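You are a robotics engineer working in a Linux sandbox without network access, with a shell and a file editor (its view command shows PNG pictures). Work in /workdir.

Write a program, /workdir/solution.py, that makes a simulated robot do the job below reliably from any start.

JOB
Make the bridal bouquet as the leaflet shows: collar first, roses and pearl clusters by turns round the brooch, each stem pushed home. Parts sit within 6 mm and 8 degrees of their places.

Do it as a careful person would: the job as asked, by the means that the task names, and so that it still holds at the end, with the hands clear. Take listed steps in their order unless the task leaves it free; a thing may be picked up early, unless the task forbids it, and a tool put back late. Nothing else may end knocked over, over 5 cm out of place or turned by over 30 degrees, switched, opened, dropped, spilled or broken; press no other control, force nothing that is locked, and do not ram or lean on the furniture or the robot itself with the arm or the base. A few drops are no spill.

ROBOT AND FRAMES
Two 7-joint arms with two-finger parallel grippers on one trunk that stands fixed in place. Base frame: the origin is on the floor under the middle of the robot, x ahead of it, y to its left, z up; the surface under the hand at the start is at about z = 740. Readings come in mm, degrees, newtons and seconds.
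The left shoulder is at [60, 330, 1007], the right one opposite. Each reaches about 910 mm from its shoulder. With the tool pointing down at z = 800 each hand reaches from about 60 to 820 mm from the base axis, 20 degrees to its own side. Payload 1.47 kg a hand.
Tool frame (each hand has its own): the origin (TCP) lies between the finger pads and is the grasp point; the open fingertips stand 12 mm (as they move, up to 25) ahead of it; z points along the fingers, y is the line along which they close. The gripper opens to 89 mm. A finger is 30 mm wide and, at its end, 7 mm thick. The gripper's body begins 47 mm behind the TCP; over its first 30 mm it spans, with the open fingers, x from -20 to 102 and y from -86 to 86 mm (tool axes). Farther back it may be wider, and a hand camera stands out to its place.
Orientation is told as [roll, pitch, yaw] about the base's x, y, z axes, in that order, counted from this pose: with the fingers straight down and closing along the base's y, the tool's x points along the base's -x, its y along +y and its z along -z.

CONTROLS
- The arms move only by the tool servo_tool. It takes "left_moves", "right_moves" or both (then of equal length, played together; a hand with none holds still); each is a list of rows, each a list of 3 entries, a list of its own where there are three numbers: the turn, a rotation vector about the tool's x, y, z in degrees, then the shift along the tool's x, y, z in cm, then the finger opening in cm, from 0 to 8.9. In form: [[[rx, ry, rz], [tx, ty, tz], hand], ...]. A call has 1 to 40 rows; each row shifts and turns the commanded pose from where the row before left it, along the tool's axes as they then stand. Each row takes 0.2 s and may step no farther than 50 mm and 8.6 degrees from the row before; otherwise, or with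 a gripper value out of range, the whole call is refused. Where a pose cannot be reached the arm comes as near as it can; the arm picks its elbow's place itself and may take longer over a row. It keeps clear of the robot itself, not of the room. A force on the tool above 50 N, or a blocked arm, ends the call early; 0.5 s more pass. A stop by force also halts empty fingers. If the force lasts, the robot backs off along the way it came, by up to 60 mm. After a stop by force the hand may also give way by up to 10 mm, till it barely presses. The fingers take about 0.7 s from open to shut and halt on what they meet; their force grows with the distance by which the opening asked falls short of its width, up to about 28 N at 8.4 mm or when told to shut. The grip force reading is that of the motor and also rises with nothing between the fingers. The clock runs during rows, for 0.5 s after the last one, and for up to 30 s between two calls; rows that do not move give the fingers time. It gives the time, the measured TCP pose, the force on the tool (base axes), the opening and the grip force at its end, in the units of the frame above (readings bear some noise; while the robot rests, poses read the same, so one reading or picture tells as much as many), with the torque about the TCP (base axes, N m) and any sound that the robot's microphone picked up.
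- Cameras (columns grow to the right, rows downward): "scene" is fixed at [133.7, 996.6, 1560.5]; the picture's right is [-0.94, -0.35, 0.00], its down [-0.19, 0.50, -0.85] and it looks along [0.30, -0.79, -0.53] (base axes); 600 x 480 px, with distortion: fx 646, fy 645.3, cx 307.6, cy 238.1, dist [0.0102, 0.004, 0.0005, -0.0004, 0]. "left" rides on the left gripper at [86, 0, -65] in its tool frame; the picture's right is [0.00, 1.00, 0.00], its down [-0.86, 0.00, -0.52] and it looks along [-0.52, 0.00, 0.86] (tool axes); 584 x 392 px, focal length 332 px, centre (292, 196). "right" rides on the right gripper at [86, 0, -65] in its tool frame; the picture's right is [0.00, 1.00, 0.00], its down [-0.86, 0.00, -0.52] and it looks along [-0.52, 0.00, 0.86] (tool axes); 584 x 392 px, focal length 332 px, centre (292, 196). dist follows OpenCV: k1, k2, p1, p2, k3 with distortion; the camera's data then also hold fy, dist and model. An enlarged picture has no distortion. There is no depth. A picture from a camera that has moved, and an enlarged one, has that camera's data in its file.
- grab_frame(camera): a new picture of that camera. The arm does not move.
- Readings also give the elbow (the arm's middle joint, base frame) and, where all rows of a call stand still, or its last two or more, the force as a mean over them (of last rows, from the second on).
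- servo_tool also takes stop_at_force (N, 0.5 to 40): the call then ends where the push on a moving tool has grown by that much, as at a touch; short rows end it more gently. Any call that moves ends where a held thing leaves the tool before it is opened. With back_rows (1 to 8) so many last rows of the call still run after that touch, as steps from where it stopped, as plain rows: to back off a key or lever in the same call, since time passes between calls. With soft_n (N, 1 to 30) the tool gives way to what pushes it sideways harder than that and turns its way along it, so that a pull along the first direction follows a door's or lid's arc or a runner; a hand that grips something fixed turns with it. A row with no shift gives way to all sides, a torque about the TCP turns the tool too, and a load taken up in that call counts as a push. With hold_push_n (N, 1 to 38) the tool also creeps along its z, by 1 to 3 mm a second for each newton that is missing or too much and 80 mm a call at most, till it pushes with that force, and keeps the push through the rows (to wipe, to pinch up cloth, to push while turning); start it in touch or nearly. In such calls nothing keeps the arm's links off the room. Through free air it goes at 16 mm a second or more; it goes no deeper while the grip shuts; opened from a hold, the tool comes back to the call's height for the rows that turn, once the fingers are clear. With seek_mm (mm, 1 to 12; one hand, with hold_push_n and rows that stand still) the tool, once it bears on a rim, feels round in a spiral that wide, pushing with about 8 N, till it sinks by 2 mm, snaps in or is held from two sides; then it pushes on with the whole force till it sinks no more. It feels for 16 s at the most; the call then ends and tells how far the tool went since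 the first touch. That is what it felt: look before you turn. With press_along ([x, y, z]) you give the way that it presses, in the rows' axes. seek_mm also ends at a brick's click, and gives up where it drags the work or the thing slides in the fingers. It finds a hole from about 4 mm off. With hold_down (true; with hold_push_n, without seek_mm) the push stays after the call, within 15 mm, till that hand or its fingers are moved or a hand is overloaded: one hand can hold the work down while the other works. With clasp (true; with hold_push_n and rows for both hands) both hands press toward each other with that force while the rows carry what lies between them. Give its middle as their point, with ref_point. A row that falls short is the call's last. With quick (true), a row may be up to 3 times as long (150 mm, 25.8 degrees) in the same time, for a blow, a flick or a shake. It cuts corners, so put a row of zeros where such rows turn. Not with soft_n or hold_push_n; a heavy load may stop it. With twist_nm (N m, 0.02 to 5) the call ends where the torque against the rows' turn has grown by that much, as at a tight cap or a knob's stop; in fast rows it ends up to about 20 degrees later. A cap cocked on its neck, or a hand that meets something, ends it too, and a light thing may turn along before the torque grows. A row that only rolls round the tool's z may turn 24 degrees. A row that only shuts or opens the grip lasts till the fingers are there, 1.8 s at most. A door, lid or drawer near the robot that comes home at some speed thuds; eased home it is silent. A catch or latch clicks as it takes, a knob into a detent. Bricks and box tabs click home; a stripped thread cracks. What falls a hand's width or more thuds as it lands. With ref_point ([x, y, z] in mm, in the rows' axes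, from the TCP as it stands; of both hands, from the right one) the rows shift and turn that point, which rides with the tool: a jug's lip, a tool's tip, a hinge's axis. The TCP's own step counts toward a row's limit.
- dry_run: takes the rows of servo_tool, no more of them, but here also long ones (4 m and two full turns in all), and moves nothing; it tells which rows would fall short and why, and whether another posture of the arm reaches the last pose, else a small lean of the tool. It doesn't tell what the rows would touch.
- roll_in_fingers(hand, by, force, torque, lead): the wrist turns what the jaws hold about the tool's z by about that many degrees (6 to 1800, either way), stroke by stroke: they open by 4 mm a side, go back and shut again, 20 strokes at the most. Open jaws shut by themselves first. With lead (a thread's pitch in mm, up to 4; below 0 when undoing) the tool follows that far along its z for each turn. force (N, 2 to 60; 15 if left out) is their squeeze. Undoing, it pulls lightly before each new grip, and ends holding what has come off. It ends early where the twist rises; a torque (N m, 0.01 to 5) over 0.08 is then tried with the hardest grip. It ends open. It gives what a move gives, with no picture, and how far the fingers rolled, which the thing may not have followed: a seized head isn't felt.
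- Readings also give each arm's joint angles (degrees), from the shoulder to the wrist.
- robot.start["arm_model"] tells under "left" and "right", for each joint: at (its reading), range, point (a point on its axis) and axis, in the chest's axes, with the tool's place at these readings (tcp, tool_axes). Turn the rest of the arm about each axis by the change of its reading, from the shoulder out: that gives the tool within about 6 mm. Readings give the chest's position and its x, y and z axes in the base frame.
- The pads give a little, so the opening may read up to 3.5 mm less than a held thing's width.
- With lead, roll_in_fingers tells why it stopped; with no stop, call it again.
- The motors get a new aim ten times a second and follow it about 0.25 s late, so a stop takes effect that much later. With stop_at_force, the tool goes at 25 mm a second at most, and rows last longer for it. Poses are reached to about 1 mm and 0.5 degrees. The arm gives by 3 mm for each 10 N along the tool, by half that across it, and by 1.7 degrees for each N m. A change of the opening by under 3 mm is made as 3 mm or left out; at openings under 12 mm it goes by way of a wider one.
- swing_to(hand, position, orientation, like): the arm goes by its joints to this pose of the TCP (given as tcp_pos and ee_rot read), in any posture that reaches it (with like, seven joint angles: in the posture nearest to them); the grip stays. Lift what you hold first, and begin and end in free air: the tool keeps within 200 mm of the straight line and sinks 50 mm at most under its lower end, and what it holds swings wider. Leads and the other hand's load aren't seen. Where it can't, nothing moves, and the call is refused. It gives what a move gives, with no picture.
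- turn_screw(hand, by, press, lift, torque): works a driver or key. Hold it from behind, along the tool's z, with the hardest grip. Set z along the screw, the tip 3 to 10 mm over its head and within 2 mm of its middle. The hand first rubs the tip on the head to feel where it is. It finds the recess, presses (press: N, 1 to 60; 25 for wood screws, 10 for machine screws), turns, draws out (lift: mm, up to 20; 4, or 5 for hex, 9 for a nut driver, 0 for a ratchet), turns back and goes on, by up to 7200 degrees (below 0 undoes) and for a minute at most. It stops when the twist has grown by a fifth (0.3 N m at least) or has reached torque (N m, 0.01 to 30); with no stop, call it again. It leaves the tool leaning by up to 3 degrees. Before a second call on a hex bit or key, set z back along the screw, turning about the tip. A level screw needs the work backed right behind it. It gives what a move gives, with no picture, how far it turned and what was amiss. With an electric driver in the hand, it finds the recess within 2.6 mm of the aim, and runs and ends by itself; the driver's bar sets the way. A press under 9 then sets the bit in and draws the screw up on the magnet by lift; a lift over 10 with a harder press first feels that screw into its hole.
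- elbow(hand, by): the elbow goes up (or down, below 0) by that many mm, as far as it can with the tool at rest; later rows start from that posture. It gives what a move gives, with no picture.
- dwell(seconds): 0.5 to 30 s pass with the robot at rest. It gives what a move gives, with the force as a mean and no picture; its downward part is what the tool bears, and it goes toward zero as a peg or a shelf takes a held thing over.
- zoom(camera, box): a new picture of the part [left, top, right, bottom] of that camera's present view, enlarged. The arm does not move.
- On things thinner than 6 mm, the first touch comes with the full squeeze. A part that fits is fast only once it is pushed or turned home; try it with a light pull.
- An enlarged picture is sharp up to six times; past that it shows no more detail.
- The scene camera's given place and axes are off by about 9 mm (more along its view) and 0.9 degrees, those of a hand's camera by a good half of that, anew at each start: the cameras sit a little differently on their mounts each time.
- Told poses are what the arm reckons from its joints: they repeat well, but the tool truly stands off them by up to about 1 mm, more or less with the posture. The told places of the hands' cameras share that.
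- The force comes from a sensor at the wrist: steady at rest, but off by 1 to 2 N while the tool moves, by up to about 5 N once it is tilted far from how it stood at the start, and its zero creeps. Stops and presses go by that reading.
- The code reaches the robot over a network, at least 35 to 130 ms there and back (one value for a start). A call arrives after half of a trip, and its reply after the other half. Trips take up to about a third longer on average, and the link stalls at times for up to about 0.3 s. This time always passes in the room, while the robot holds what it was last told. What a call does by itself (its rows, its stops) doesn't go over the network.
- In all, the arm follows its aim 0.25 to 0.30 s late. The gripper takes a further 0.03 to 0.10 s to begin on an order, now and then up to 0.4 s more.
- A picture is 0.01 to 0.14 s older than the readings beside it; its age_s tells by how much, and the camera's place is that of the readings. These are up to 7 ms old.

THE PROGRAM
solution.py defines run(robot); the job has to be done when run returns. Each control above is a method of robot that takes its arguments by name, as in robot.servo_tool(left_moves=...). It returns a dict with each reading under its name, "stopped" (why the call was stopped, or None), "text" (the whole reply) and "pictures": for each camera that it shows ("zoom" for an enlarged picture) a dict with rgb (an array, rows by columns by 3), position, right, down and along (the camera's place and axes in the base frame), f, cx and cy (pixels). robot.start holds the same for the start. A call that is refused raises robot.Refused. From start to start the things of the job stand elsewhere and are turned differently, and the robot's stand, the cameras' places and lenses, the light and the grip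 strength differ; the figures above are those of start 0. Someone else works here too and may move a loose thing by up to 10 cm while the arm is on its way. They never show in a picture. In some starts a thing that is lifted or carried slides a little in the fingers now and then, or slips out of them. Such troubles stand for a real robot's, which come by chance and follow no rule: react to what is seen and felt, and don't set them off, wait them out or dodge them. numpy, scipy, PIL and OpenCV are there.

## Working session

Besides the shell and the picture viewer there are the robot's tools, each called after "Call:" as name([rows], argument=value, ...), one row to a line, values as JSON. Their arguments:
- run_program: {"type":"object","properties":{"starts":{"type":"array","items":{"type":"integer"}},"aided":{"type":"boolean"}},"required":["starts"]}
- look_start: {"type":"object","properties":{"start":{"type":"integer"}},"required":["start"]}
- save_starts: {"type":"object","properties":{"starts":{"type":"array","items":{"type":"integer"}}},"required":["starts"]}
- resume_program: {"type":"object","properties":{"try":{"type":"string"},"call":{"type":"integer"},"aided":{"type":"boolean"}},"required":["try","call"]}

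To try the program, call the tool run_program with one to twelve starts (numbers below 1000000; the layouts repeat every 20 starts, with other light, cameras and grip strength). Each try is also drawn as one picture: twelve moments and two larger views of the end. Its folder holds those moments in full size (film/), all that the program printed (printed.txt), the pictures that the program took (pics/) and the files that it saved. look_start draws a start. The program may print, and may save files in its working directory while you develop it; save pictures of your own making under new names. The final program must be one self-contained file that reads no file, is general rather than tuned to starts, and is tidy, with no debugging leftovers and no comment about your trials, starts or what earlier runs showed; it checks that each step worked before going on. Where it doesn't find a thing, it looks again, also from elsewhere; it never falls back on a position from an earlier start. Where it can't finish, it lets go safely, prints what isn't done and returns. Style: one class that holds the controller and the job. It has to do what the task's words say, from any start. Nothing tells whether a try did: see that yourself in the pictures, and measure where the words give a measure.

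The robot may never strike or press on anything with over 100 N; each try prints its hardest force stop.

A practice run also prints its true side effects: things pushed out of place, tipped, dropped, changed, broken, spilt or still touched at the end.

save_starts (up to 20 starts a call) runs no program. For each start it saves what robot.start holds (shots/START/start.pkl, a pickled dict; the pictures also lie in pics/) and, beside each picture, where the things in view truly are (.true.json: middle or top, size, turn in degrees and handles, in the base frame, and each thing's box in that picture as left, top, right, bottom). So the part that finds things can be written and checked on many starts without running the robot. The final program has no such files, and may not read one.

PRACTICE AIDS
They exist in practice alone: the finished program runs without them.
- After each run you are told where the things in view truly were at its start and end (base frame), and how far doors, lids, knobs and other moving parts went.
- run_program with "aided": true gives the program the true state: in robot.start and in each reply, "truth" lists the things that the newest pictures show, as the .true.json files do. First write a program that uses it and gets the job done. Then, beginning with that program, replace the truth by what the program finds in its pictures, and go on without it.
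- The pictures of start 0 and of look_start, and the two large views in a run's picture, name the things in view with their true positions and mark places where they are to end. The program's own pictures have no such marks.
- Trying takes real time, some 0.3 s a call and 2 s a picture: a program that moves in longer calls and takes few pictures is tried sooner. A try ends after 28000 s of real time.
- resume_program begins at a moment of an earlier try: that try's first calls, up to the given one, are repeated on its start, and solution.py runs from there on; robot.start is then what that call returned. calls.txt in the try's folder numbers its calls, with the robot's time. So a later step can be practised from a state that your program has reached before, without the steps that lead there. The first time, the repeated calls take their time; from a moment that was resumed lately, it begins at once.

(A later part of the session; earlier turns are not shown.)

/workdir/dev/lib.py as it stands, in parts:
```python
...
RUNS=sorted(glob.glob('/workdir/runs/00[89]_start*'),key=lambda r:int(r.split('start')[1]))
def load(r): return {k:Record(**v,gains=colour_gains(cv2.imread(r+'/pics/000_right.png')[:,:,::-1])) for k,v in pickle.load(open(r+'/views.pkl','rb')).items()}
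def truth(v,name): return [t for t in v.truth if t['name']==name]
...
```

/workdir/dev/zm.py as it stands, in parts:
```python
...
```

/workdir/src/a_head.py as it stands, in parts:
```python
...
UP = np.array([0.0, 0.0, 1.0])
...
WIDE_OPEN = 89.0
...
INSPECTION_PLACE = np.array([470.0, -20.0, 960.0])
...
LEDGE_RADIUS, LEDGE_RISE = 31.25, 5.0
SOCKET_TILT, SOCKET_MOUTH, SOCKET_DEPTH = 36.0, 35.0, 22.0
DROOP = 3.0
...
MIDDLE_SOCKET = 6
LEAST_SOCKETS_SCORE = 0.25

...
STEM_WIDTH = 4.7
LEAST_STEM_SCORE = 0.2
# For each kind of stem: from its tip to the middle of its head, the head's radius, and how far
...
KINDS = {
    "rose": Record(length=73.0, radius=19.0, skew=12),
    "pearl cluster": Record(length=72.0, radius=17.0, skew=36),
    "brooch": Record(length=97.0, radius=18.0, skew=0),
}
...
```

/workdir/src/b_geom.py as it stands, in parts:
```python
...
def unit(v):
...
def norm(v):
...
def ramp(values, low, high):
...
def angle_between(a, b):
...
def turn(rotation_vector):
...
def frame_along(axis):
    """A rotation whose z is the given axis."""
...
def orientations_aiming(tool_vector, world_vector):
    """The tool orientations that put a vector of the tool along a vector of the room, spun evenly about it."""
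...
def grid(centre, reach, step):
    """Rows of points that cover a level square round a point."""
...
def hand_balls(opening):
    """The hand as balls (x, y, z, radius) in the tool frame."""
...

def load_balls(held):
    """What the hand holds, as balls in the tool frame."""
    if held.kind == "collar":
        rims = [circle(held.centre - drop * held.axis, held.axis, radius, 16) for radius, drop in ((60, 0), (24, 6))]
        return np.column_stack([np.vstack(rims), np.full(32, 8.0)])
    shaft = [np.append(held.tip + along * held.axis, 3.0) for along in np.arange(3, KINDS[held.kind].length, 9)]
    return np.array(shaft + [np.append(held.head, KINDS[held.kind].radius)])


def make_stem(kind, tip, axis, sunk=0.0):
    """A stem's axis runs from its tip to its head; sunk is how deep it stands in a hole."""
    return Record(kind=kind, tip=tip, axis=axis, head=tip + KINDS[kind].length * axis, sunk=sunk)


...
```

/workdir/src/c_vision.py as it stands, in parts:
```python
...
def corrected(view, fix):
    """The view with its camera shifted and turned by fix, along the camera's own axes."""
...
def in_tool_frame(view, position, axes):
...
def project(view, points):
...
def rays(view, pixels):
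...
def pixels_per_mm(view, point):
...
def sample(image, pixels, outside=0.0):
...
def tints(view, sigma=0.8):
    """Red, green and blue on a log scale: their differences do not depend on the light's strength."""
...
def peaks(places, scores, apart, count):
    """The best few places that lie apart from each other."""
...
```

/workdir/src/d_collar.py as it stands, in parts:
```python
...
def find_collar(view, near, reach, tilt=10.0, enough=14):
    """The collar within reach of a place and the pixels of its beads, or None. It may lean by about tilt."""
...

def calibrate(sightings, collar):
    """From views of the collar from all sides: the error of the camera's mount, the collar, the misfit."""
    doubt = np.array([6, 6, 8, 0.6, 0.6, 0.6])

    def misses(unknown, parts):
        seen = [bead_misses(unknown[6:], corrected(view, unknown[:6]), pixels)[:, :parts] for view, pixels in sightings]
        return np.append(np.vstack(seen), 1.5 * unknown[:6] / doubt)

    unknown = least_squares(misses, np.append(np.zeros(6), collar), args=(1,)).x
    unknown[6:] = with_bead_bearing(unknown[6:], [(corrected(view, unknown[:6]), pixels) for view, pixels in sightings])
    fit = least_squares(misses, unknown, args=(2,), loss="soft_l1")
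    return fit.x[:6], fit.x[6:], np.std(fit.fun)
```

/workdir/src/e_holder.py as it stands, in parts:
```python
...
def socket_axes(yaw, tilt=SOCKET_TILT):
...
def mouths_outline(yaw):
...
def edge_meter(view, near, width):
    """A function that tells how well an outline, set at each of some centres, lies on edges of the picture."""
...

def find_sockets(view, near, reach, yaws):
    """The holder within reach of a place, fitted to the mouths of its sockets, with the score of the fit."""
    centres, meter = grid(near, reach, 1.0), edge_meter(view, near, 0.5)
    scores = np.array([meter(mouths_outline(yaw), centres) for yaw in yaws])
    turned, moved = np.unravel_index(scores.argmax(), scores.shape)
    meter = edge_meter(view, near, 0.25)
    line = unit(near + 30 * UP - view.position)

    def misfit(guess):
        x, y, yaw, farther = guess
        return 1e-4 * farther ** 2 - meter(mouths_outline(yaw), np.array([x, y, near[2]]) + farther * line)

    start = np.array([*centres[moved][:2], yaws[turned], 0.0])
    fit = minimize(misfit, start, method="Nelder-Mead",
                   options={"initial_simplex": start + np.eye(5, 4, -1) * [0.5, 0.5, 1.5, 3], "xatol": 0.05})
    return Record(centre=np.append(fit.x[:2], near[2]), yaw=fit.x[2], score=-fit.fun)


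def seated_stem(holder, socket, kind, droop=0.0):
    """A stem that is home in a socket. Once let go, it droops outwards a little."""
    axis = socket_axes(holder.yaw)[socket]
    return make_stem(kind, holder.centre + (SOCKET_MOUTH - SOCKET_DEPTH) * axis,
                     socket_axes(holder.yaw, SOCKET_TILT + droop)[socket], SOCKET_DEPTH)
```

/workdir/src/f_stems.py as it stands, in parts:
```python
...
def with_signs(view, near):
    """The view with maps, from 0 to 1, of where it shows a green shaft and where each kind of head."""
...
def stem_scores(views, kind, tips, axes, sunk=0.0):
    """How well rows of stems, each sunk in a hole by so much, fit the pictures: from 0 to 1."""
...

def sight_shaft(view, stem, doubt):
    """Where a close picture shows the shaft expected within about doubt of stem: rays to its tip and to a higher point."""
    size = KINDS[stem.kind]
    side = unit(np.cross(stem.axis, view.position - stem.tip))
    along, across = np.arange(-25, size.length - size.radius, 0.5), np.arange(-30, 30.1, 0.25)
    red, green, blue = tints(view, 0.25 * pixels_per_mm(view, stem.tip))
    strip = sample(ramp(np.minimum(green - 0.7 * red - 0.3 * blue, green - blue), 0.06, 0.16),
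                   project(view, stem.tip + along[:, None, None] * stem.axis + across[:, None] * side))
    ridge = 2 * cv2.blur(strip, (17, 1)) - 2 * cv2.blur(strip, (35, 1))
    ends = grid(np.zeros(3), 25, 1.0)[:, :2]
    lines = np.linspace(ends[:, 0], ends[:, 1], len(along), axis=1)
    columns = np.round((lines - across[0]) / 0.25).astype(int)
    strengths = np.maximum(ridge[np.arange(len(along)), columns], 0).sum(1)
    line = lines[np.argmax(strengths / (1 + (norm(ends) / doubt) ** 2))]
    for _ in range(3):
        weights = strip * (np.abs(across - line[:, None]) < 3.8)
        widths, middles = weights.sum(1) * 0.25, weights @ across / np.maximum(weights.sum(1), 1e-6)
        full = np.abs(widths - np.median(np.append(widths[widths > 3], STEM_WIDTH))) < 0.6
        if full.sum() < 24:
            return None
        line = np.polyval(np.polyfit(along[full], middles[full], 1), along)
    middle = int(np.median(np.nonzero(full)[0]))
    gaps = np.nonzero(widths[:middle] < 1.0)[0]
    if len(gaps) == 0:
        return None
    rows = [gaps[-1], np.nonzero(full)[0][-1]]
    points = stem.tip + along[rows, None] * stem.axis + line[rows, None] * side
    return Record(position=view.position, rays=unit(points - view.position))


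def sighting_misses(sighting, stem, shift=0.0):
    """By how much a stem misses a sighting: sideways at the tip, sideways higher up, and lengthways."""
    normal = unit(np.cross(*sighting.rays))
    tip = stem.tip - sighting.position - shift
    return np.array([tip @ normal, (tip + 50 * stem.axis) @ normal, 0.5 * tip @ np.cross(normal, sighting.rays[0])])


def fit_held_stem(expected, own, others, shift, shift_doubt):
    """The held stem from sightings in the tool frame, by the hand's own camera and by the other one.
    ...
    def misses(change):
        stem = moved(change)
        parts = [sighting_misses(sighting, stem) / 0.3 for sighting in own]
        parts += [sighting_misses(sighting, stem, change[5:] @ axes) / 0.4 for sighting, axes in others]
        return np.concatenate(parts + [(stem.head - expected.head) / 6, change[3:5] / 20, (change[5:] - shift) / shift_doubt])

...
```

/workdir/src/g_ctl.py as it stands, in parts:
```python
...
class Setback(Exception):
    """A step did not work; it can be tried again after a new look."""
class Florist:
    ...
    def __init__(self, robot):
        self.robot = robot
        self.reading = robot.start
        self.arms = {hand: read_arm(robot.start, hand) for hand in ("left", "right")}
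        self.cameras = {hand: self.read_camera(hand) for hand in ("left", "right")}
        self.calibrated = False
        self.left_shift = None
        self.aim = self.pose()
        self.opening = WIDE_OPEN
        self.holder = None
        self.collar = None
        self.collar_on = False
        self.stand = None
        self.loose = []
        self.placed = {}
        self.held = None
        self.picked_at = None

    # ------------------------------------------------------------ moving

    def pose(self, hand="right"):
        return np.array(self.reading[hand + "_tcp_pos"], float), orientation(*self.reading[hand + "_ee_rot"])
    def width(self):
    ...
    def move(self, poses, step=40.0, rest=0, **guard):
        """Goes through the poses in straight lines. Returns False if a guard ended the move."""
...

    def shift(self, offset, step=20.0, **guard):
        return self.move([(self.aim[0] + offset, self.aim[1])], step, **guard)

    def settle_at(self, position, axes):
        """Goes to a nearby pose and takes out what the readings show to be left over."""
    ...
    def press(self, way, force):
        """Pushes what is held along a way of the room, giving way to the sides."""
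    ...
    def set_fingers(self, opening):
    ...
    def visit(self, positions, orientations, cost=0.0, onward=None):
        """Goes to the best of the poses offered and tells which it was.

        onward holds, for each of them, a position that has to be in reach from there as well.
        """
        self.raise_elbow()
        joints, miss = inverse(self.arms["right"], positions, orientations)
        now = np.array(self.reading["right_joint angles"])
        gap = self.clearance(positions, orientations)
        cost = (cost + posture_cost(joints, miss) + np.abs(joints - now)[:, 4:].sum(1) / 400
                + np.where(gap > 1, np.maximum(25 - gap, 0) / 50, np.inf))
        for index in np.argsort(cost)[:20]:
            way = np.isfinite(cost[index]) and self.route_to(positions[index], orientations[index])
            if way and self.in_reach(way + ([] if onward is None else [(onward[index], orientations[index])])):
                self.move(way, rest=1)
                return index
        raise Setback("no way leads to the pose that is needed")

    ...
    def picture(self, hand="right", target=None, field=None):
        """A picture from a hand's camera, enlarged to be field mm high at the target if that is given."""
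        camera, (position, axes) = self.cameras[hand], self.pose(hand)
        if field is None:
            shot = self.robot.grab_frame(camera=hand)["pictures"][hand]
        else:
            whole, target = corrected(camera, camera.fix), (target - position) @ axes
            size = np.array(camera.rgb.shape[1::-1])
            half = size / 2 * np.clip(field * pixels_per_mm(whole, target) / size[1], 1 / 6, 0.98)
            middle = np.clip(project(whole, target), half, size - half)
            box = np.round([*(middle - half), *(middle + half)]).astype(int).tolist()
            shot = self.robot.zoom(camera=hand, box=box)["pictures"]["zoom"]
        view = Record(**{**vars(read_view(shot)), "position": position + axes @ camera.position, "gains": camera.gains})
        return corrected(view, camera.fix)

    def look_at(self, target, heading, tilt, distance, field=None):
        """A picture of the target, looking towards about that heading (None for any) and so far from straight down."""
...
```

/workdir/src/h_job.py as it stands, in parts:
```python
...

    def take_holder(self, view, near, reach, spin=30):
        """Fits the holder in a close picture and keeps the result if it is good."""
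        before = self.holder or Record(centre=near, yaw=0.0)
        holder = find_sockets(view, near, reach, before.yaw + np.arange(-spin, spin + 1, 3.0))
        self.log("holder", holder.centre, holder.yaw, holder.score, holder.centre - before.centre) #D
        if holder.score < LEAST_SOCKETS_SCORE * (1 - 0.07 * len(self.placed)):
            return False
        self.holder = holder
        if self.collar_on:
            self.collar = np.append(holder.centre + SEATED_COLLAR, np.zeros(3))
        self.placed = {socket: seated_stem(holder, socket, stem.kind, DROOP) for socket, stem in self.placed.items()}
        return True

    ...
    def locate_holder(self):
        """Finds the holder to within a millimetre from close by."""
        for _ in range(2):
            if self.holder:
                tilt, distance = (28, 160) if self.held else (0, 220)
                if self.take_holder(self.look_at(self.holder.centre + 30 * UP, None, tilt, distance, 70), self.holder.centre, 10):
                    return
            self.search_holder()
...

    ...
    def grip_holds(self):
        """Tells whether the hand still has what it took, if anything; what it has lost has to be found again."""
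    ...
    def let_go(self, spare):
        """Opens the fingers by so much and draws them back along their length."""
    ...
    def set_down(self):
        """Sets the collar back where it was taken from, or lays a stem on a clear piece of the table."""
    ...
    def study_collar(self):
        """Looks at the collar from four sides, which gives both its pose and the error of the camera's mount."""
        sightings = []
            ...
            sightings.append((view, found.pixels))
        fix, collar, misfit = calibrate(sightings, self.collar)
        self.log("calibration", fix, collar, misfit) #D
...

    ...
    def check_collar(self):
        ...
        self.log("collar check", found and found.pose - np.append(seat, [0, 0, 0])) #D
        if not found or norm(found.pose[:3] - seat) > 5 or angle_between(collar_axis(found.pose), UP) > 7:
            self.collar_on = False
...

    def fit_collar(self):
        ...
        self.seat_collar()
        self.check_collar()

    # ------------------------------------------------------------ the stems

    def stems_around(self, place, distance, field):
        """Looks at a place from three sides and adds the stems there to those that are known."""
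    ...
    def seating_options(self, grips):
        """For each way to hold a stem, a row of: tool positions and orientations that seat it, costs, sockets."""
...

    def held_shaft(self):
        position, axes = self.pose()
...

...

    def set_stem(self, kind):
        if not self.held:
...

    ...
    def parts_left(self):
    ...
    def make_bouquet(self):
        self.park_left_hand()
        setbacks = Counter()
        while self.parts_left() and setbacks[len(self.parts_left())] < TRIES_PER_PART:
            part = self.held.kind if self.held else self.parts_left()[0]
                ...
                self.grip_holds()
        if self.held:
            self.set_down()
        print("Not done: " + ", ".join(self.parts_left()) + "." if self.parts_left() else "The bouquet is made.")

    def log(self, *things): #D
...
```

View /workdir/pics/m.png

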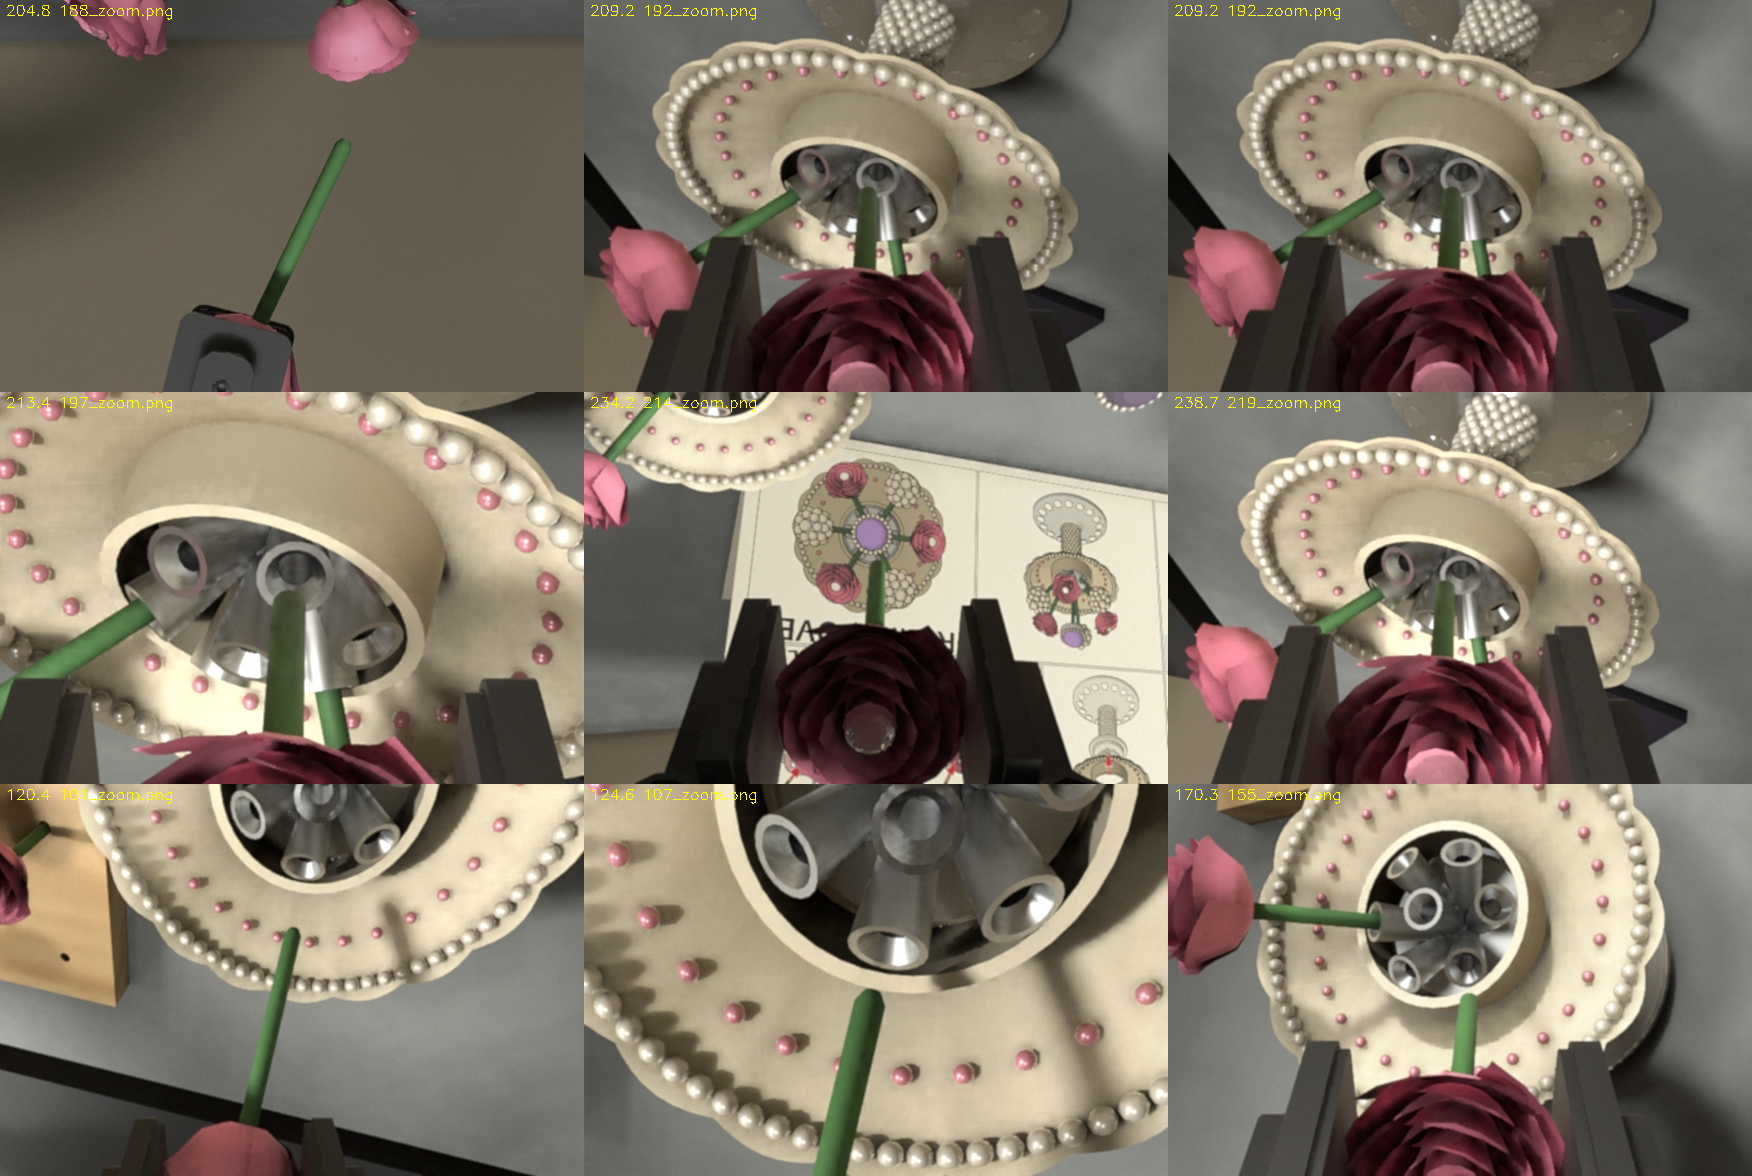

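```bash
cd /workdir && python3 - <<'E'
p='src/f_stems.py'; s=open(p).read()
a=s.index('def sight_shaft'); b=s.index('    ridge = ')
s=s[:a]+'''def sight_shaft(views, stem, doubt):
    """Where close pictures show the shaft expected within about doubt of stem: rays to its tip and to a higher point.

    The pictures are from one place relative to the stem. Green that is not in all of them lies behind it.
    """
    size, eye = KINDS[stem.kind], views[0].position
    side = unit(np.cross(stem.axis, eye - stem.tip))
    along, across = np.arange(-25, size.length - size.radius, 0.5), np.arange(-30, 30.1, 0.25)
    strip = 1.0
    for view in views:
        red, green, blue = tints(view, 0.25 * pixels_per_mm(view, stem.tip))
        greenness = ramp(np.minimum(green - 0.7 * red - 0.3 * blue, green - blue), 0.06, 0.16)
        strip = np.minimum(strip, sample(greenness, project(view, stem.tip + along[:, None, None] * stem.axis + across[:, None] * side)))
'''+s[b:]
s=s.replace('''    points = stem.tip + along[rows, None] * stem.axis + line[rows, None] * side
    return Record(position=view.position, rays=unit(points - view.position))
''','''    points = stem.tip + along[rows, None] * stem.axis + line[rows, None] * side
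    # Seen from behind, the edge of the shaft's end stands out beyond its middle.
    slant = np.radians(angle_between(stem.axis, eye - stem.tip))
    points[0] += unit(points[1] - points[0]) * 1.7 * np.cos(slant) ** 2 / max(np.sin(slant), 0.25)
    return Record(position=eye, rays=unit(points - eye))
''')
s=s.replace("0.5 * tip @ np.cross(normal, sighting.rays[0])])","tip @ np.cross(normal, sighting.rays[0])])")
s=s.replace("parts = [sighting_misses(sighting, stem) / 0.3 for","parts = [sighting_misses(sighting, stem) / [0.35, 0.35, 0.5] for")
s=s.replace("change[5:] @ axes) / 0.4 for","change[5:] @ axes) / [0.4, 0.4, 0.7] for")
open(p,'w').write(s)

p='src/a_head.py'; s=open(p).read()
s=s.replace("36.0, 35.0, 22.0","36.0, 35.0, 20.0").replace("LEAST_STEM_SCORE = 0.2","LEAST_STEM_SCORE = 0.3")
open(p,'w').write(s)

p='src/d_collar.py'; s=open(p).read()
s=s.replace("def calibrate(sightings, collar):","def calibrate(sightings, collar, height_known):")
s=s.replace("return np.append(np.vstack(seen), 1.5 * unknown[:6] / doubt)","return np.concatenate([np.vstack(seen).ravel(), 1.5 * unknown[:6] / doubt, [50 * height_known * (unknown[8] - collar[2])]])")
open(p,'w').write(s)

p='src/e_holder.py'; s=open(p).read()
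a=s.index('def find_sockets'); b=s.index('def seated_stem')
s=s[:a]+'''def find_sockets(view, near, reach, yaws):
    """The holder within reach of a place, fitted to the mouths of its sockets, with the score of the fit."""
    centres, meter = grid(near, reach, 1.0), edge_meter(view, near, 0.5)
    scores = np.array([meter(mouths_outline(yaw), centres) for yaw in yaws])
    meter = edge_meter(view, near, 0.25)
    line = unit(near + 30 * UP - view.position)

    def misfit(guess):
        x, y, yaw, farther = guess
        return 1e-4 * farther ** 2 - meter(mouths_outline(yaw), np.array([x, y, near[2]]) + farther * line)

    fits = []
    for yaw, in peaks(yaws[:, None], scores.max(1), 10, 4):
        start = np.array([*centres[scores[yaws == yaw].argmax()][:2], yaw, 0.0])
        fits.append(minimize(misfit, start, method="Nelder-Mead",
                             options={"initial_simplex": start + np.eye(5, 4, -1) * [0.5, 0.5, 1.5, 3], "xatol": 0.05}))
    fit = min(fits, key=lambda fit: fit.fun)
    return Record(centre=np.append(fit.x[:2], near[2]), yaw=fit.x[2], score=-fit.fun)


def mouths_offset(view, holder, balls):
    """How far the sockets stand off their known place, across the line of sight, and the score of that fit.

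    Only those parts of the mouths count that face the camera and are hidden by none of the balls.
    """
    points, ways = mouths_outline(holder.yaw)
    sights = unit(view.position - holder.centre - points)
    facing = np.sum(sights * np.repeat(socket_axes(holder.yaw), len(points) // 7, 0), 1) > 0.45
    to_balls = balls[:, None, :3] - holder.centre - points
    hidden = (norm(np.cross(to_balls, sights)) < balls[:, 3:]) & (np.sum(to_balls * sights, -1) > 0)
    seen = facing & ~hidden.any(0)
    offsets = grid(np.zeros(3), 3, 0.2) @ frame_along(sights[-1]).T
    if seen.sum() < 20:
        return np.zeros(3), 0.0
    scores = edge_meter(view, holder.centre, 0.25)((points[seen], ways[seen]), holder.centre + offsets)
    return offsets[scores.argmax()], scores.max()


'''+s[b:]
open(p,'w').write(s)

p='src/b_geom.py'; s=open(p).read()
s=s.replace('''    """What the hand holds, as balls in the tool frame."""''','''    """A stem, or the held collar, as balls."""''').replace("def load_balls(held)","def part_balls(part)")
a=s.index('def part_balls'); b=s.index('def make_stem')
s=s[:a]+s[a:b].replace("held.","part.")+s[b:]
open(p,'w').write(s)

p='src/g_ctl.py'; s=open(p).read()
s=s.replace("load_balls","part_balls").replace("        self.calibrated = False\n","")
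s=s.replace("        self.picked_at = None\n","        self.picked_at = None\n        self.setbacks = Counter()\n        self.chance = np.random.default_rng(0)\n        self.dump = [] #D\n")
s=s.replace('''        for index in np.argsort(cost)[:20]:
''','''        # After a setback the same step is tried in another way.
        cost += 0.3 * self.setbacks[len(self.parts_left())] * self.chance.random(len(cost))
        for index in np.argsort(cost)[:20]:
''')
s=s.replace('''        return corrected(view, camera.fix)
''','''        self.dump.append(Record(time=self.reading["time_s"], hand=hand, view=corrected(view, camera.fix), pose=self.pose(), held=self.held, holder=self.holder, placed=dict(self.placed), loose=list(self.loose), stand=self.stand, by=[f.name for f in __import__("traceback").extract_stack()[-5:-1]], field=field)) #D
        return corrected(view, camera.fix)
''')
open(p,'w').write(s)

p='src/h_job.py'; s=open(p).read()
s=s.replace("LEAST_SOCKETS_SCORE * (1 - 0.07 * len(self.placed))","LEAST_SOCKETS_SCORE")
s=s.replace("def take_holder(self, view, near, reach, spin=30):","def take_holder(self, view, near, reach):").replace("np.arange(-spin, spin + 1, 3.0)","np.arange(-30, 30, 3.0)")
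s=s.replace("tilt, distance = (28, 160) if self.held else (0, 220)","tilt, distance = (28, 160) if self.held and not self.collar_on else (0, 220)")
s=s.replace("calibrate(sightings, self.collar)","calibrate(sightings, self.collar, self.collar_on)")
s=s.replace("norm(found.pose[:3] - seat) > 5","norm(found.pose[:3] - seat) > 7")
s=s.replace('''        self.check_collar()

''','''        self.check_collar()
        self.study_collar()
        self.locate_holder()

''')
a=s.index('    def held_shaft'); b=s.index('    def set_stem')
s=s[:a]+'''    def shaft_picture(self, hand):
        """An enlarged picture of the held stem, with the camera's place given in the right tool's frame."""
        position, axes = self.pose()
        return in_tool_frame(self.picture(hand, position + axes @ (self.held.tip + 20 * self.held.axis), 110), position, axes)

    def measure_held_stem(self):
        """Shows the held stem to the left camera from as many sides as it takes to know where its tip is."""
        held = self.held
        line = unit(self.pose("left")[0] + self.pose("left")[1] @ self.cameras["left"].position - INSPECTION_PLACE)
        side = unit(np.cross(np.cross(held.axis, [0, 1, 0]), held.axis))
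        shift, shift_doubt = (np.zeros(3), 8.0) if self.left_shift is None else (self.left_shift, 0.3)
        own, others = [], []
        for spin in (0, 180, 50, -50, 130):
            orientations = orientations_aiming(turn(spin * held.axis) @ side, line)
            orientations = orientations[orientations[:, 2, 2] < -0.45]
            try:
                self.visit(INSPECTION_PLACE - orientations @ (held.tip + 15 * held.axis), orientations, 1 + orientations[:, 2, 2])
            except Setback:
                if not self.grip_holds():
                    raise
                continue
            first = self.shaft_picture("right")
            self.shift(25 * line, 13.0, rest=1)
            mine = sight_shaft([first, self.shaft_picture("right")], held, 40.0)
            other = sight_shaft([self.shaft_picture("left")], held, 40.0)
            own += [mine] if mine else []
            others += [(other, self.pose()[1])] if other else []
            fit = fit_held_stem(held, own, others, shift, shift_doubt)
            self.log("held stem", spin, len(own), len(others), fit.stem.tip, fit.stem.head, fit.shift, fit.misfit, fit.doubt) #D
            if fit.misfit > 2.5:
                self.left_shift = None
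                raise Setback(f"the views of the held {held.kind} do not agree")
            if fit.doubt < 0.7:
                self.held, self.left_shift = Record(**vars(fit.stem), width=held.width), fit.shift
                return
        raise Setback(f"the held {held.kind} could not be made out")

    def approach_socket(self):
        """Brings the held stem before a free socket. Returns the socket and the tool's pose with the stem at home."""
        positions, orientations, cost, sockets = (part[0] for part in self.seating_options([self.held]))
        if not np.isfinite(cost).any():
            self.set_down()
            raise Setback("it cannot be set in as it is held")
        outwards = socket_axes(self.holder.yaw)[sockets]
        best = self.visit(positions + (SOCKET_DEPTH + 30) * outwards, orientations, cost, positions)
        self.log("socket", sockets[best], cost[best], self.reading["right_ee_rot"], self.reading["right_joint angles"]) #D
        position, axes = self.pose()
        balls = np.vstack([hand_balls(self.width()), part_balls(self.held)])
        balls[:, :3] = position + balls[:, :3] @ axes.T
        balls = np.vstack([balls[balls[:, 2] < 1e9]] + [part_balls(stem) for stem in self.placed.values()])
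        offset, score = mouths_offset(self.picture("right", self.holder.centre + 30 * UP, 70), self.holder, balls[norm(balls[:, :3] - position - axes @ self.cameras["right"].position) > 50])
        self.log("mouths", offset, score) #D
        if score < LEAST_SOCKETS_SCORE:
            self.locate_holder()
            raise Setback("the holder was not seen where it had been")
        return int(sockets[best]), positions[best] + offset, orientations[best]

    def seat_stem(self):
        """Sets the held stem into a free socket and pushes it home."""
        held, gap = self.held, 15.0
        socket, home, axes = self.approach_socket()
        outward = socket_axes(self.holder.yaw)[socket]
        first = self.shaft_picture("right")
        self.settle_at(home + (SOCKET_DEPTH + gap) * outward, axes)
        sighting = sight_shaft([first, self.shaft_picture("right")], held, 7.0)
        self.log("slide check", sighting and sighting_misses(sighting, held)) #D
        if not self.grip_holds() or sighting and norm(sighting_misses(sighting, held)[::2]) > 2.0:
            raise Setback(f"the {held.kind} slid in the fingers")

        def short_by():
            return (self.pose()[0] - home) @ outward

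        start = self.aim
        touched = not self.shift(-(gap + SOCKET_DEPTH + 10) * outward, 2.5, stop_at_force=5.0)
        self.log("stem touch", touched, short_by(), self.reading["right_wrist_force"]) #D
        if touched and short_by() < SOCKET_DEPTH - 1:
            self.press(-outward, 12.0)
        self.log("stem pressed", short_by(), self.pose()[0] - home, self.reading["right_wrist_force"]) #D
        if not touched or not -9 < short_by() < 3:
            self.left_shift = None
            self.move([start], 10.0)
            raise Setback(f"the {held.kind} did not go home in its socket")
        self.placed[socket] = seated_stem(self.holder, socket, held.kind, DROOP)
        self.let_go(9.0)

    def check_bouquet(self):
        """Looks which stems are in their sockets: from above, and from the sides too if that leaves a doubt."""
        def seen_in(socket, kind, views):
            stem = seated_stem(self.holder, socket, kind, DROOP)
            tips = stem.tip + np.outer(np.arange(-4.0, 5), stem.axis)
            return stem_scores(views, kind, tips, stem.axis[None], stem.sunk).max()

        self.set_fingers(WIDE_OPEN)
        if MIDDLE_SOCKET not in self.placed:
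            self.locate_holder()
        middle = self.holder.centre + 60 * UP
        unseen = dict(self.placed)
        for heading, tilt in ((None, 0), (60, 35), (-60, 35), (0, 35)):
            if unseen and (tilt or MIDDLE_SOCKET not in self.placed):
                view = with_signs(self.look_at(middle, heading, tilt, 220 - 30, 190), middle)
                self.log("  check", tilt, {socket: round(float(seen_in(socket, stem.kind, [view])), 2) for socket, stem in self.placed.items()}) #D
                unseen = {socket: stem for socket, stem in unseen.items() if seen_in(socket, stem.kind, [view]) < LEAST_STEM_SCORE}
        for socket in unseen:
            del self.placed[socket]
            self.loose = []
        if unseen:
            raise Setback("a stem is not in its socket")

'''+s[b:]
s=s.replace("        setbacks = Counter()\n","").replace("and setbacks[","and self.setbacks[").replace("                setbacks[","                self.setbacks[")
s=s.replace('''        if self.held:
            self.set_down()
        print(''','''        if self.held:
            self.set_down()
        __import__("pickle").dump(self.dump, open("dump.pkl", "wb")) #D
        print(''')
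open(p,'w').write(s)
p='src/g_ctl.py'; s=open(p).read()
s=s.replace('''    def shift(self, offset, step=20.0, **guard):
        return self.move([(self.aim[0] + offset, self.aim[1])], step, **guard)''','''    def shift(self, offset, step=20.0, **options):
        return self.move([(self.aim[0] + offset, self.aim[1])], step, **options)''')
open(p,'w').write(s)
E
./build.sh
```

```text
(no output)
```

Call:
run_program(starts=[12])

```text
start 12: the program ran to its end; ended at 268 s after 194 calls; force stops 0; side effects: none; picture: runs/013_start12/film.png
truly, at the start (base frame, mm): bouquet holder middle [460.0, -78.0, 799.0], turned 60.0 degrees; pearl collar middle [421.0, -306.0, 761.0], turned -161.0 degrees; satin rose middle [394.0, 180.0, 788.0], turned -90.0 degrees; pearl cluster middle [319.0, 116.0, 791.0], turned -90.0 degrees; satin rose middle [394.0, 50.0, 788.0], turned -90.0 degrees; pearl cluster middle [394.0, 115.0, 791.0], turned -90.0 degrees; satin rose middle [302.0, 7.0, 751.0], turned -65.0 degrees; pearl cluster middle [319.0, 181.0, 791.0], turned -90.0 degrees; diamond brooch middle [472.0, 114.0, 797.0], turned -90.0 degrees; stem stand middle [395.0, 115.0, 753.0], turned -90.0 degrees; bouquet leaflet middle [709.0, 106.0, 873.0], turned -104.0 degrees; collar stand middle [450.0, -381.0, 745.0], turned -114.0 degrees
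truly, at the end (base frame, mm): bouquet holder middle [460.0, -78.0, 799.0], turned 60.0 degrees; pearl collar middle [461.0, -77.0, 839.0], turned -131.0 degrees; satin rose middle [394.0, 180.0, 788.0], turned -90.0 degrees; pearl cluster middle [319.0, 116.0, 791.0], turned -90.0 degrees; satin rose middle [394.0, 50.0, 788.0], turned -90.0 degrees; pearl cluster middle [394.0, 115.0, 791.0], turned -90.0 degrees; satin rose middle [413.0, -258.0, 751.0], turned -14.0 degrees; pearl cluster middle [319.0, 181.0, 791.0], turned -90.0 degrees; diamond brooch middle [472.0, 114.0, 797.0], turned -90.0 degrees; collar stand middle [450.0, -381.0, 745.0], turned -114.0 degrees; stem stand middle [395.0, 115.0, 753.0], turned -90.0 degrees
 0.82
164 held stem -50 4 4 [61.74, 16.72, 50.75] [-1.83, 0.43, 18.77] [-2.74, -0.35, -4.48] 1.49 0.52
168 socket 1 0.0 [17.1, -36.8, 95.5] [29.5, 21.8, -11.7, 98.4, 44.2, 77.3, 80.0]
168 mouths [-2.42, 1.65, 3.07] 0.03
172 holder [460.12, -76.11, 823.3] -0.19 0.51 [0.02, 0.89, 0.0]
Setback with the rose: the holder was not seen where it had been.
181 held stem 0 1 1 [61.71, 16.96, 50.41] [-1.98, 0.68, 18.66] [-2.72, -0.36, -4.47] 0.14 0.61
183 socket 0 0.01 [-27.5, -24.9, 0.5] [64.1, 16.5, -24.1, 107.1, -33.8, 63.2, -116.5]
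183 mouths [2.82, 0.57, 0.89] 0.01
187 holder [460.32, -76.68, 823.3] -0.22 0.46 [0.2, -0.56, 0.0]
Setback with the rose: the holder was not seen where it had been.
194 held stem 0 1 1 [61.74, 17.03, 50.51] [-1.89, 0.73, 18.66] [-2.67, -0.36, -4.44] 0.47 0.61
196 socket 0 0.01 [-27.5, -24.5, 0.3] [64.6, 16.9, -24.9, 106.6, -33.0, 63.5, -117.2]
196 mouths [0.19, 1.32, -0.47] 0.01
200 holder [460.48, -76.62, 823.3] -0.2 0.47 [0.16, 0.05, 0.0]
Setback with the rose: the holder was not seen where it had been.
206 held stem 0 1 1 [61.66, 17.05, 50.64] [-2.01, 0.66, 18.91] [-2.65, -0.36, -4.42] 0.16 0.61
208 socket 0 0.13 [-8.3, -27.3, 16.2] [52.9, 0.3, -21.6, 128.8, -30.7, 30.0, -138.9]
208 mouths [0.0, 0.59, 0.11] 0.0
215 holder [460.15, -76.45, 823.3] -0.11 0.46 [-0.33, 0.18, 0.0]
Setback with the rose: the holder was not seen where it had been.
225 held stem 0 1 1 [61.57, 16.95, 50.66] [-2.09, 0.74, 18.82] [-2.65, -0.36, -4.42] 0.02 0.61
227 socket 0 0.14 [-7.9, -26.9, 16.3] [54.2, 0.2, -22.9, 128.9, -29.6, 30.0, -140.1]
227 mouths [0.0, 0.0, 0.0] 0.01
231 holder [460.42, -76.44, 823.3] -0.13 0.55 [0.27, 0.01, 0.0]
Setback with the rose: the holder was not seen where it had been.
236 held stem 0 1 1 [61.46, 16.86, 50.73] [-2.14, 0.66, 18.77] [-2.65, -0.36, -4.43] 0.01 0.61
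239 socket 1 0.02 [-39.9, -25.4, 49.6] [60.2, 4.4, -11.4, 126.3, -63.4, 44.5, -125.5]
239 mouths [2.13, 3.35, 1.03] 0.0
242 holder [460.5, -76.42, 823.3] -0.14 0.54 [0.08, 0.01, 0.0]
Setback with the rose: the holder was not seen where it had been.
249 held stem 0 1 1 [60.9, 16.68, 51.23] [-2.54, 0.4, 19.0] [-2.64, -0.36, -4.38] 0.33 0.61
253 socket 4 0.01 [25.7, -43.3, -77.9] [67.0, -8.3, -13.3, 138.9, -55.3, 69.7, -28.2]
253 mouths [-0.36, -2.11, 0.79] 0.04
257 holder [460.25, -76.76, 823.3] -0.18 0.49 [-0.25, -0.34, 0.0]
Setback with the rose: the holder was not seen where it had been.
Not done: rose, rose, rose, pearl cluster, pearl cluster, pearl cluster, brooch.
```

```bash
cd /workdir && head -32 runs/013_start12/printed.txt | cut -c1-150; python3 dev/zm.py 013_start12 168 183 196 208 239 253
```

```text
7 holder [457.78, -79.94, 823.3] -0.27 0.5 [-1.22, -1.94, 0.0]
30 calibration [1.95, -0.0, -6.46, -0.21, 0.2, 0.06] [421.33, -304.98, 761.24, 0.08, -0.02, 6.3] 0.17
34 collar before grip [0.05, -0.12, 0.01, -0.17, -0.1, -0.13] 28
39 gripped collar 58.8 [0.1, -0.2, 0.4]
44 holder [460.67, -76.63, 823.3] -0.14 0.51 [2.9, 3.31, 0.0]
47 held collar [0.52, 0.57, 18.73] [0.0, 0.0, -1.0] 22
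54 collar touch True [-0.15, 0.22, -2.52] [-0.8, -0.4, 1.1]
56 collar pressed [-0.05, 0.32, -2.62] [-2.2, -0.6, 8.9]
62 holder [460.1, -77.0, 823.3] -0.21 0.48 [-0.57, -0.37, 0.0]
62 collar check [0.88, 0.63, -3.05, 0.42, -0.14, -2.35]
83 calibration [-0.69, 0.77, -3.23, -0.02, 0.08, 0.0] [461.19, -76.09, 842.08, 0.27, 0.07, -2.43] 0.73
Setback with the collar: the collar moved while it was being measured.
102   stem rose [273.51, 16.54, 760.49] [-0.93, 0.26, 0.28] 0.98
102   stem rose [394.0, 51.0, 819.0] [0.0, 0.0, 1.0] 0.88
102   stem brooch [472.0, 115.5, 843.0] [0.0, 0.0, 1.0] 0.74
102   stem rose [394.0, 181.5, 819.0] [0.0, 0.0, 1.0] 0.72
102   stem pearl cluster [394.0, 117.0, 818.0] [0.0, 0.0, 1.0] 0.69
102   stem pearl cluster [319.0, 117.0, 818.0] [0.0, 0.0, 1.0] 0.57
102   stem pearl cluster [319.0, 183.0, 818.0] [0.0, 0.0, 1.0] 0.44
102 pick options rose [273.51, 16.54, 760.49] 6 2.89
115 grip [0.0, 0.0, 16.0] [0.85, 0.21, 0.49] 2.95 [24.1, 5.2, -171.7]
115 before grip 0.88 [1.0, -0.5, 0.0]
119 gripped rose 37.6 [0.2, -0.3, 0.1]
131 held stem 0 1 1 [62.17, 16.65, 47.99] [-1.58, 0.25, 16.43] [-4.62, 0.13, -2.33] 0.58 4.63
139 held stem 180 2 2 [61.64, 16.54, 50.47] [-1.75, 0.16, 18.19] [-3.12, 0.75, -3.94] 1.18 1.04
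148 held stem 50 3 3 [61.73, 16.65, 50.85] [-1.82, 0.43, 18.8] [-2.84, 0.74, -4.51] 1.41 0.82
164 held stem -50 4 4 [61.74, 16.72, 50.75] [-1.83, 0.43, 18.77] [-2.74, -0.35, -4.48] 1.49 0.52
168 socket 1 0.0 [17.1, -36.8, 95.5] [29.5, 21.8, -11.7, 98.4, 44.2, 77.3, 80.0]
168 mouths [-2.42, 1.65, 3.07] 0.03
172 holder [460.12, -76.11, 823.3] -0.19 0.51 [0.02, 0.89, 0.0]
Setback with the rose: the holder was not seen where it had been.
181 held stem 0 1 1 [61.71, 16.96, 50.41] [-1.98, 0.68, 18.66] [-2.72, -0.36, -4.47] 0.14 0.61
```

View /workdir/pics/m.png

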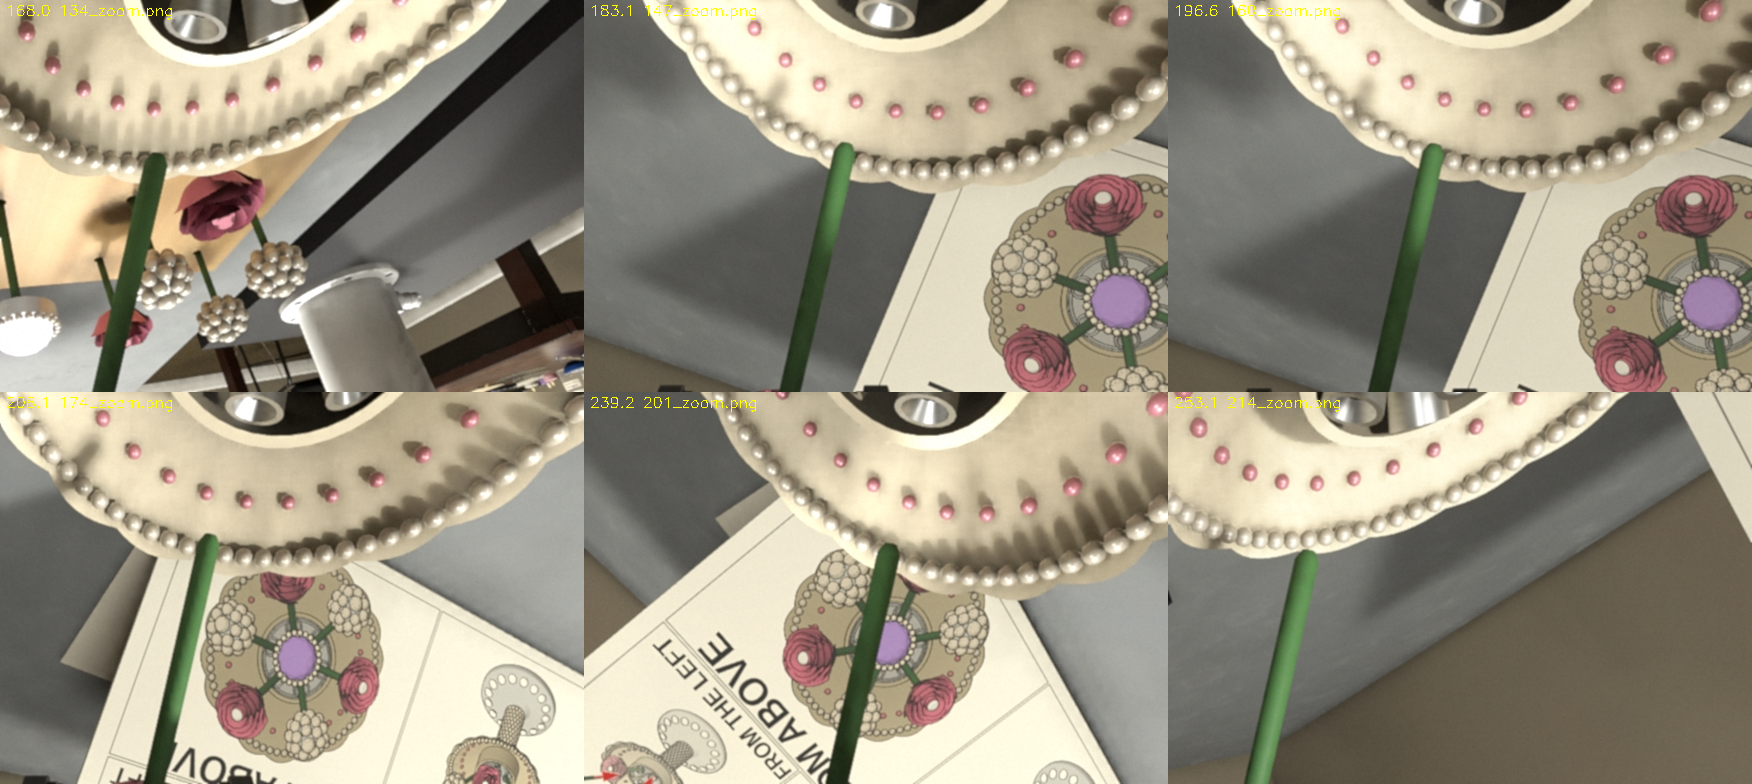

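```bash
cd /workdir && cat > dev/t10.py <<'E'
exec(open('/workdir/dev/lib.py').read())
for r in RUNS:
    V=load(r)
    t=truth(V['cal0'],'pearl collar')[0]
    c=np.array(t['middle'])+[0,0,3.1]
    S=[]
    for k in range(4):
        v=V[f'cal{k}']; f=find_collar(v,c,30); S.append((v,f.pixels))
    fix,col,m=calibrate(S,np.append(c,[0,0,0]),False)
    fix2,col2,m2=calibrate(S,np.append(c,[0,0,0]),True)
    h=np.array(truth(V['htop'],'bouquet holder')[0]['middle'])
    v=corrected(V['htop'],fix)
    print(r[-8:],fix,col[:3]-c,col[3:5],round(m,2),'|',fix2[:3]-fix[:3],col2[:2]-c[:2],round(m2,2),t['middle'],h[2])
E
python3 dev/t10.py
```

```text
Traceback (most recent call last):
  File "/workdir/dev/t10.py", line 5, in <module>
    c=np.array(t['middle'])+[0,0,3.1]
               ~^^^^^^^^^^
KeyError: 'middle'
```

```bash
cd /workdir && python3 - <<'E'
exec(open('/workdir/dev/lib.py').read())
V=load(RUNS[0]); print(truth(V['cal0'],'pearl collar'))
E
cat runs/013_start12/pics/000_right.json; ls shots/12; cat shots/12/pics/*scene.true.json | head -30
```

```text
[{'name': 'pearl collar', 'centre': [513.0, -366.0, 761.0], 'size': [133.0, 136.0, 22.0], 'yaw': 55.0, 'tilt': 0, 'foot_top_z': [750.0, 772.0]}]
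{"position": [362.3, -111.4, 1112.3], "right": [-0.002, 1.0, 0.0037], "down": [0.8557, -0.0003, 0.5174], "along": [0.5174, 0.0042, -0.8557], "f": 331.9, "cx": 292.0, "cy": 196.0, "age_s": 0.021}pics
start.pkl
{"time_s": 0.0, "things": [{"name": "bouquet holder", "centre": [460.0, -78.0, 799.0], "size": [110.0, 110.0, 118.0], "yaw": 60.0, "tilt": 0, "foot_top_z": [740.0, 858.0], "box": [295, 197, 346, 260]}, {"name": "pearl collar", "centre": [421.0, -306.0, 761.0], "size": [133.0, 136.0, 22.0], "yaw": -161.0, "tilt": 0, "foot_top_z": [750.0, 772.0], "box": [344, 166, 380, 196]}, {"name": "satin rose", "centre": [394.0, 180.0, 788.0], "size": [38.0, 38.0, 83.0], "yaw": -90.0, "tilt": 2, "foot_top_z": [745.0, 830.0], "box": [326, 290, 348, 323]}, {"name": "pearl cluster", "centre": [319.0, 116.0, 791.0], "size": [34.0, 34.0, 89.0], "yaw": -90.0, "tilt": 2, "foot_top_z": [745.0, 836.0], "box": [373, 272, 392, 297]}, {"name": "satin rose", "centre": [394.0, 50.0, 788.0], "size": [38.0, 38.0, 83.0], "yaw": -90.0, "tilt": 2, "foot_top_z": [745.0, 830.0], "box": [335, 247, 356, 269]}, {"name": "pearl cluster", "centre": [394.0, 115.0, 791.0], "size": [34.0, 34.0, 89.0], "yaw": -90.0, "tilt": 2, "foot_top_z": [745.0, 836.0], "box": [332, 268, 351, 292]}, {"name": "satin rose", "centre": [302.0, 7.0, 751.0], "size": [38.0, 38.0, 83.0], "yaw": -65.0, "tilt": 77, "foot_top_z": [719.0, 784.0], "box": [398, 265, 414, 285]}, {"name": "pearl cluster", "centre": [319.0, 181.0, 791.0], "size": [34.0, 34.0, 89.0], "yaw": -90.0, "tilt": 2, "foot_top_z": [745.0, 836.0], "box": [370, 296, 390, 328]}, {"name": "diamond brooch", "centre": [472.0, 114.0, 797.0], "size": [36.0, 36.0, 103.0], "yaw": -90.0, "tilt": 3, "foot_top_z": [745.0, 850.0], "box": [288, 255, 308, 294]}, {"name": "stem stand",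 "centre": [395.0, 115.0, 753.0], "size": [190.0, 210.0, 26.0], "yaw": -90.0, "tilt": 0, "foot_top_z": [740.0, 766.0], "box": [274, 263, 398, 351]}, {"name": "bouquet leaflet", "centre": [709.0, 106.0, 873.0], "size": [420.0, 193.0, 265.0], "yaw": -104.0, "tilt": 0, "foot_top_z": [740.0, 1005.0], "box": [57, 117, 273, 375]}, {"name": "collar stand", "centre": [450.0, -381.0, 745.0], "size": [160.0, 160.0, 10.0], "yaw": -114.0, "tilt": 0, "foot_top_z": [740.0, 750.0], "box": [299, 157, 386, 198]}]}
```

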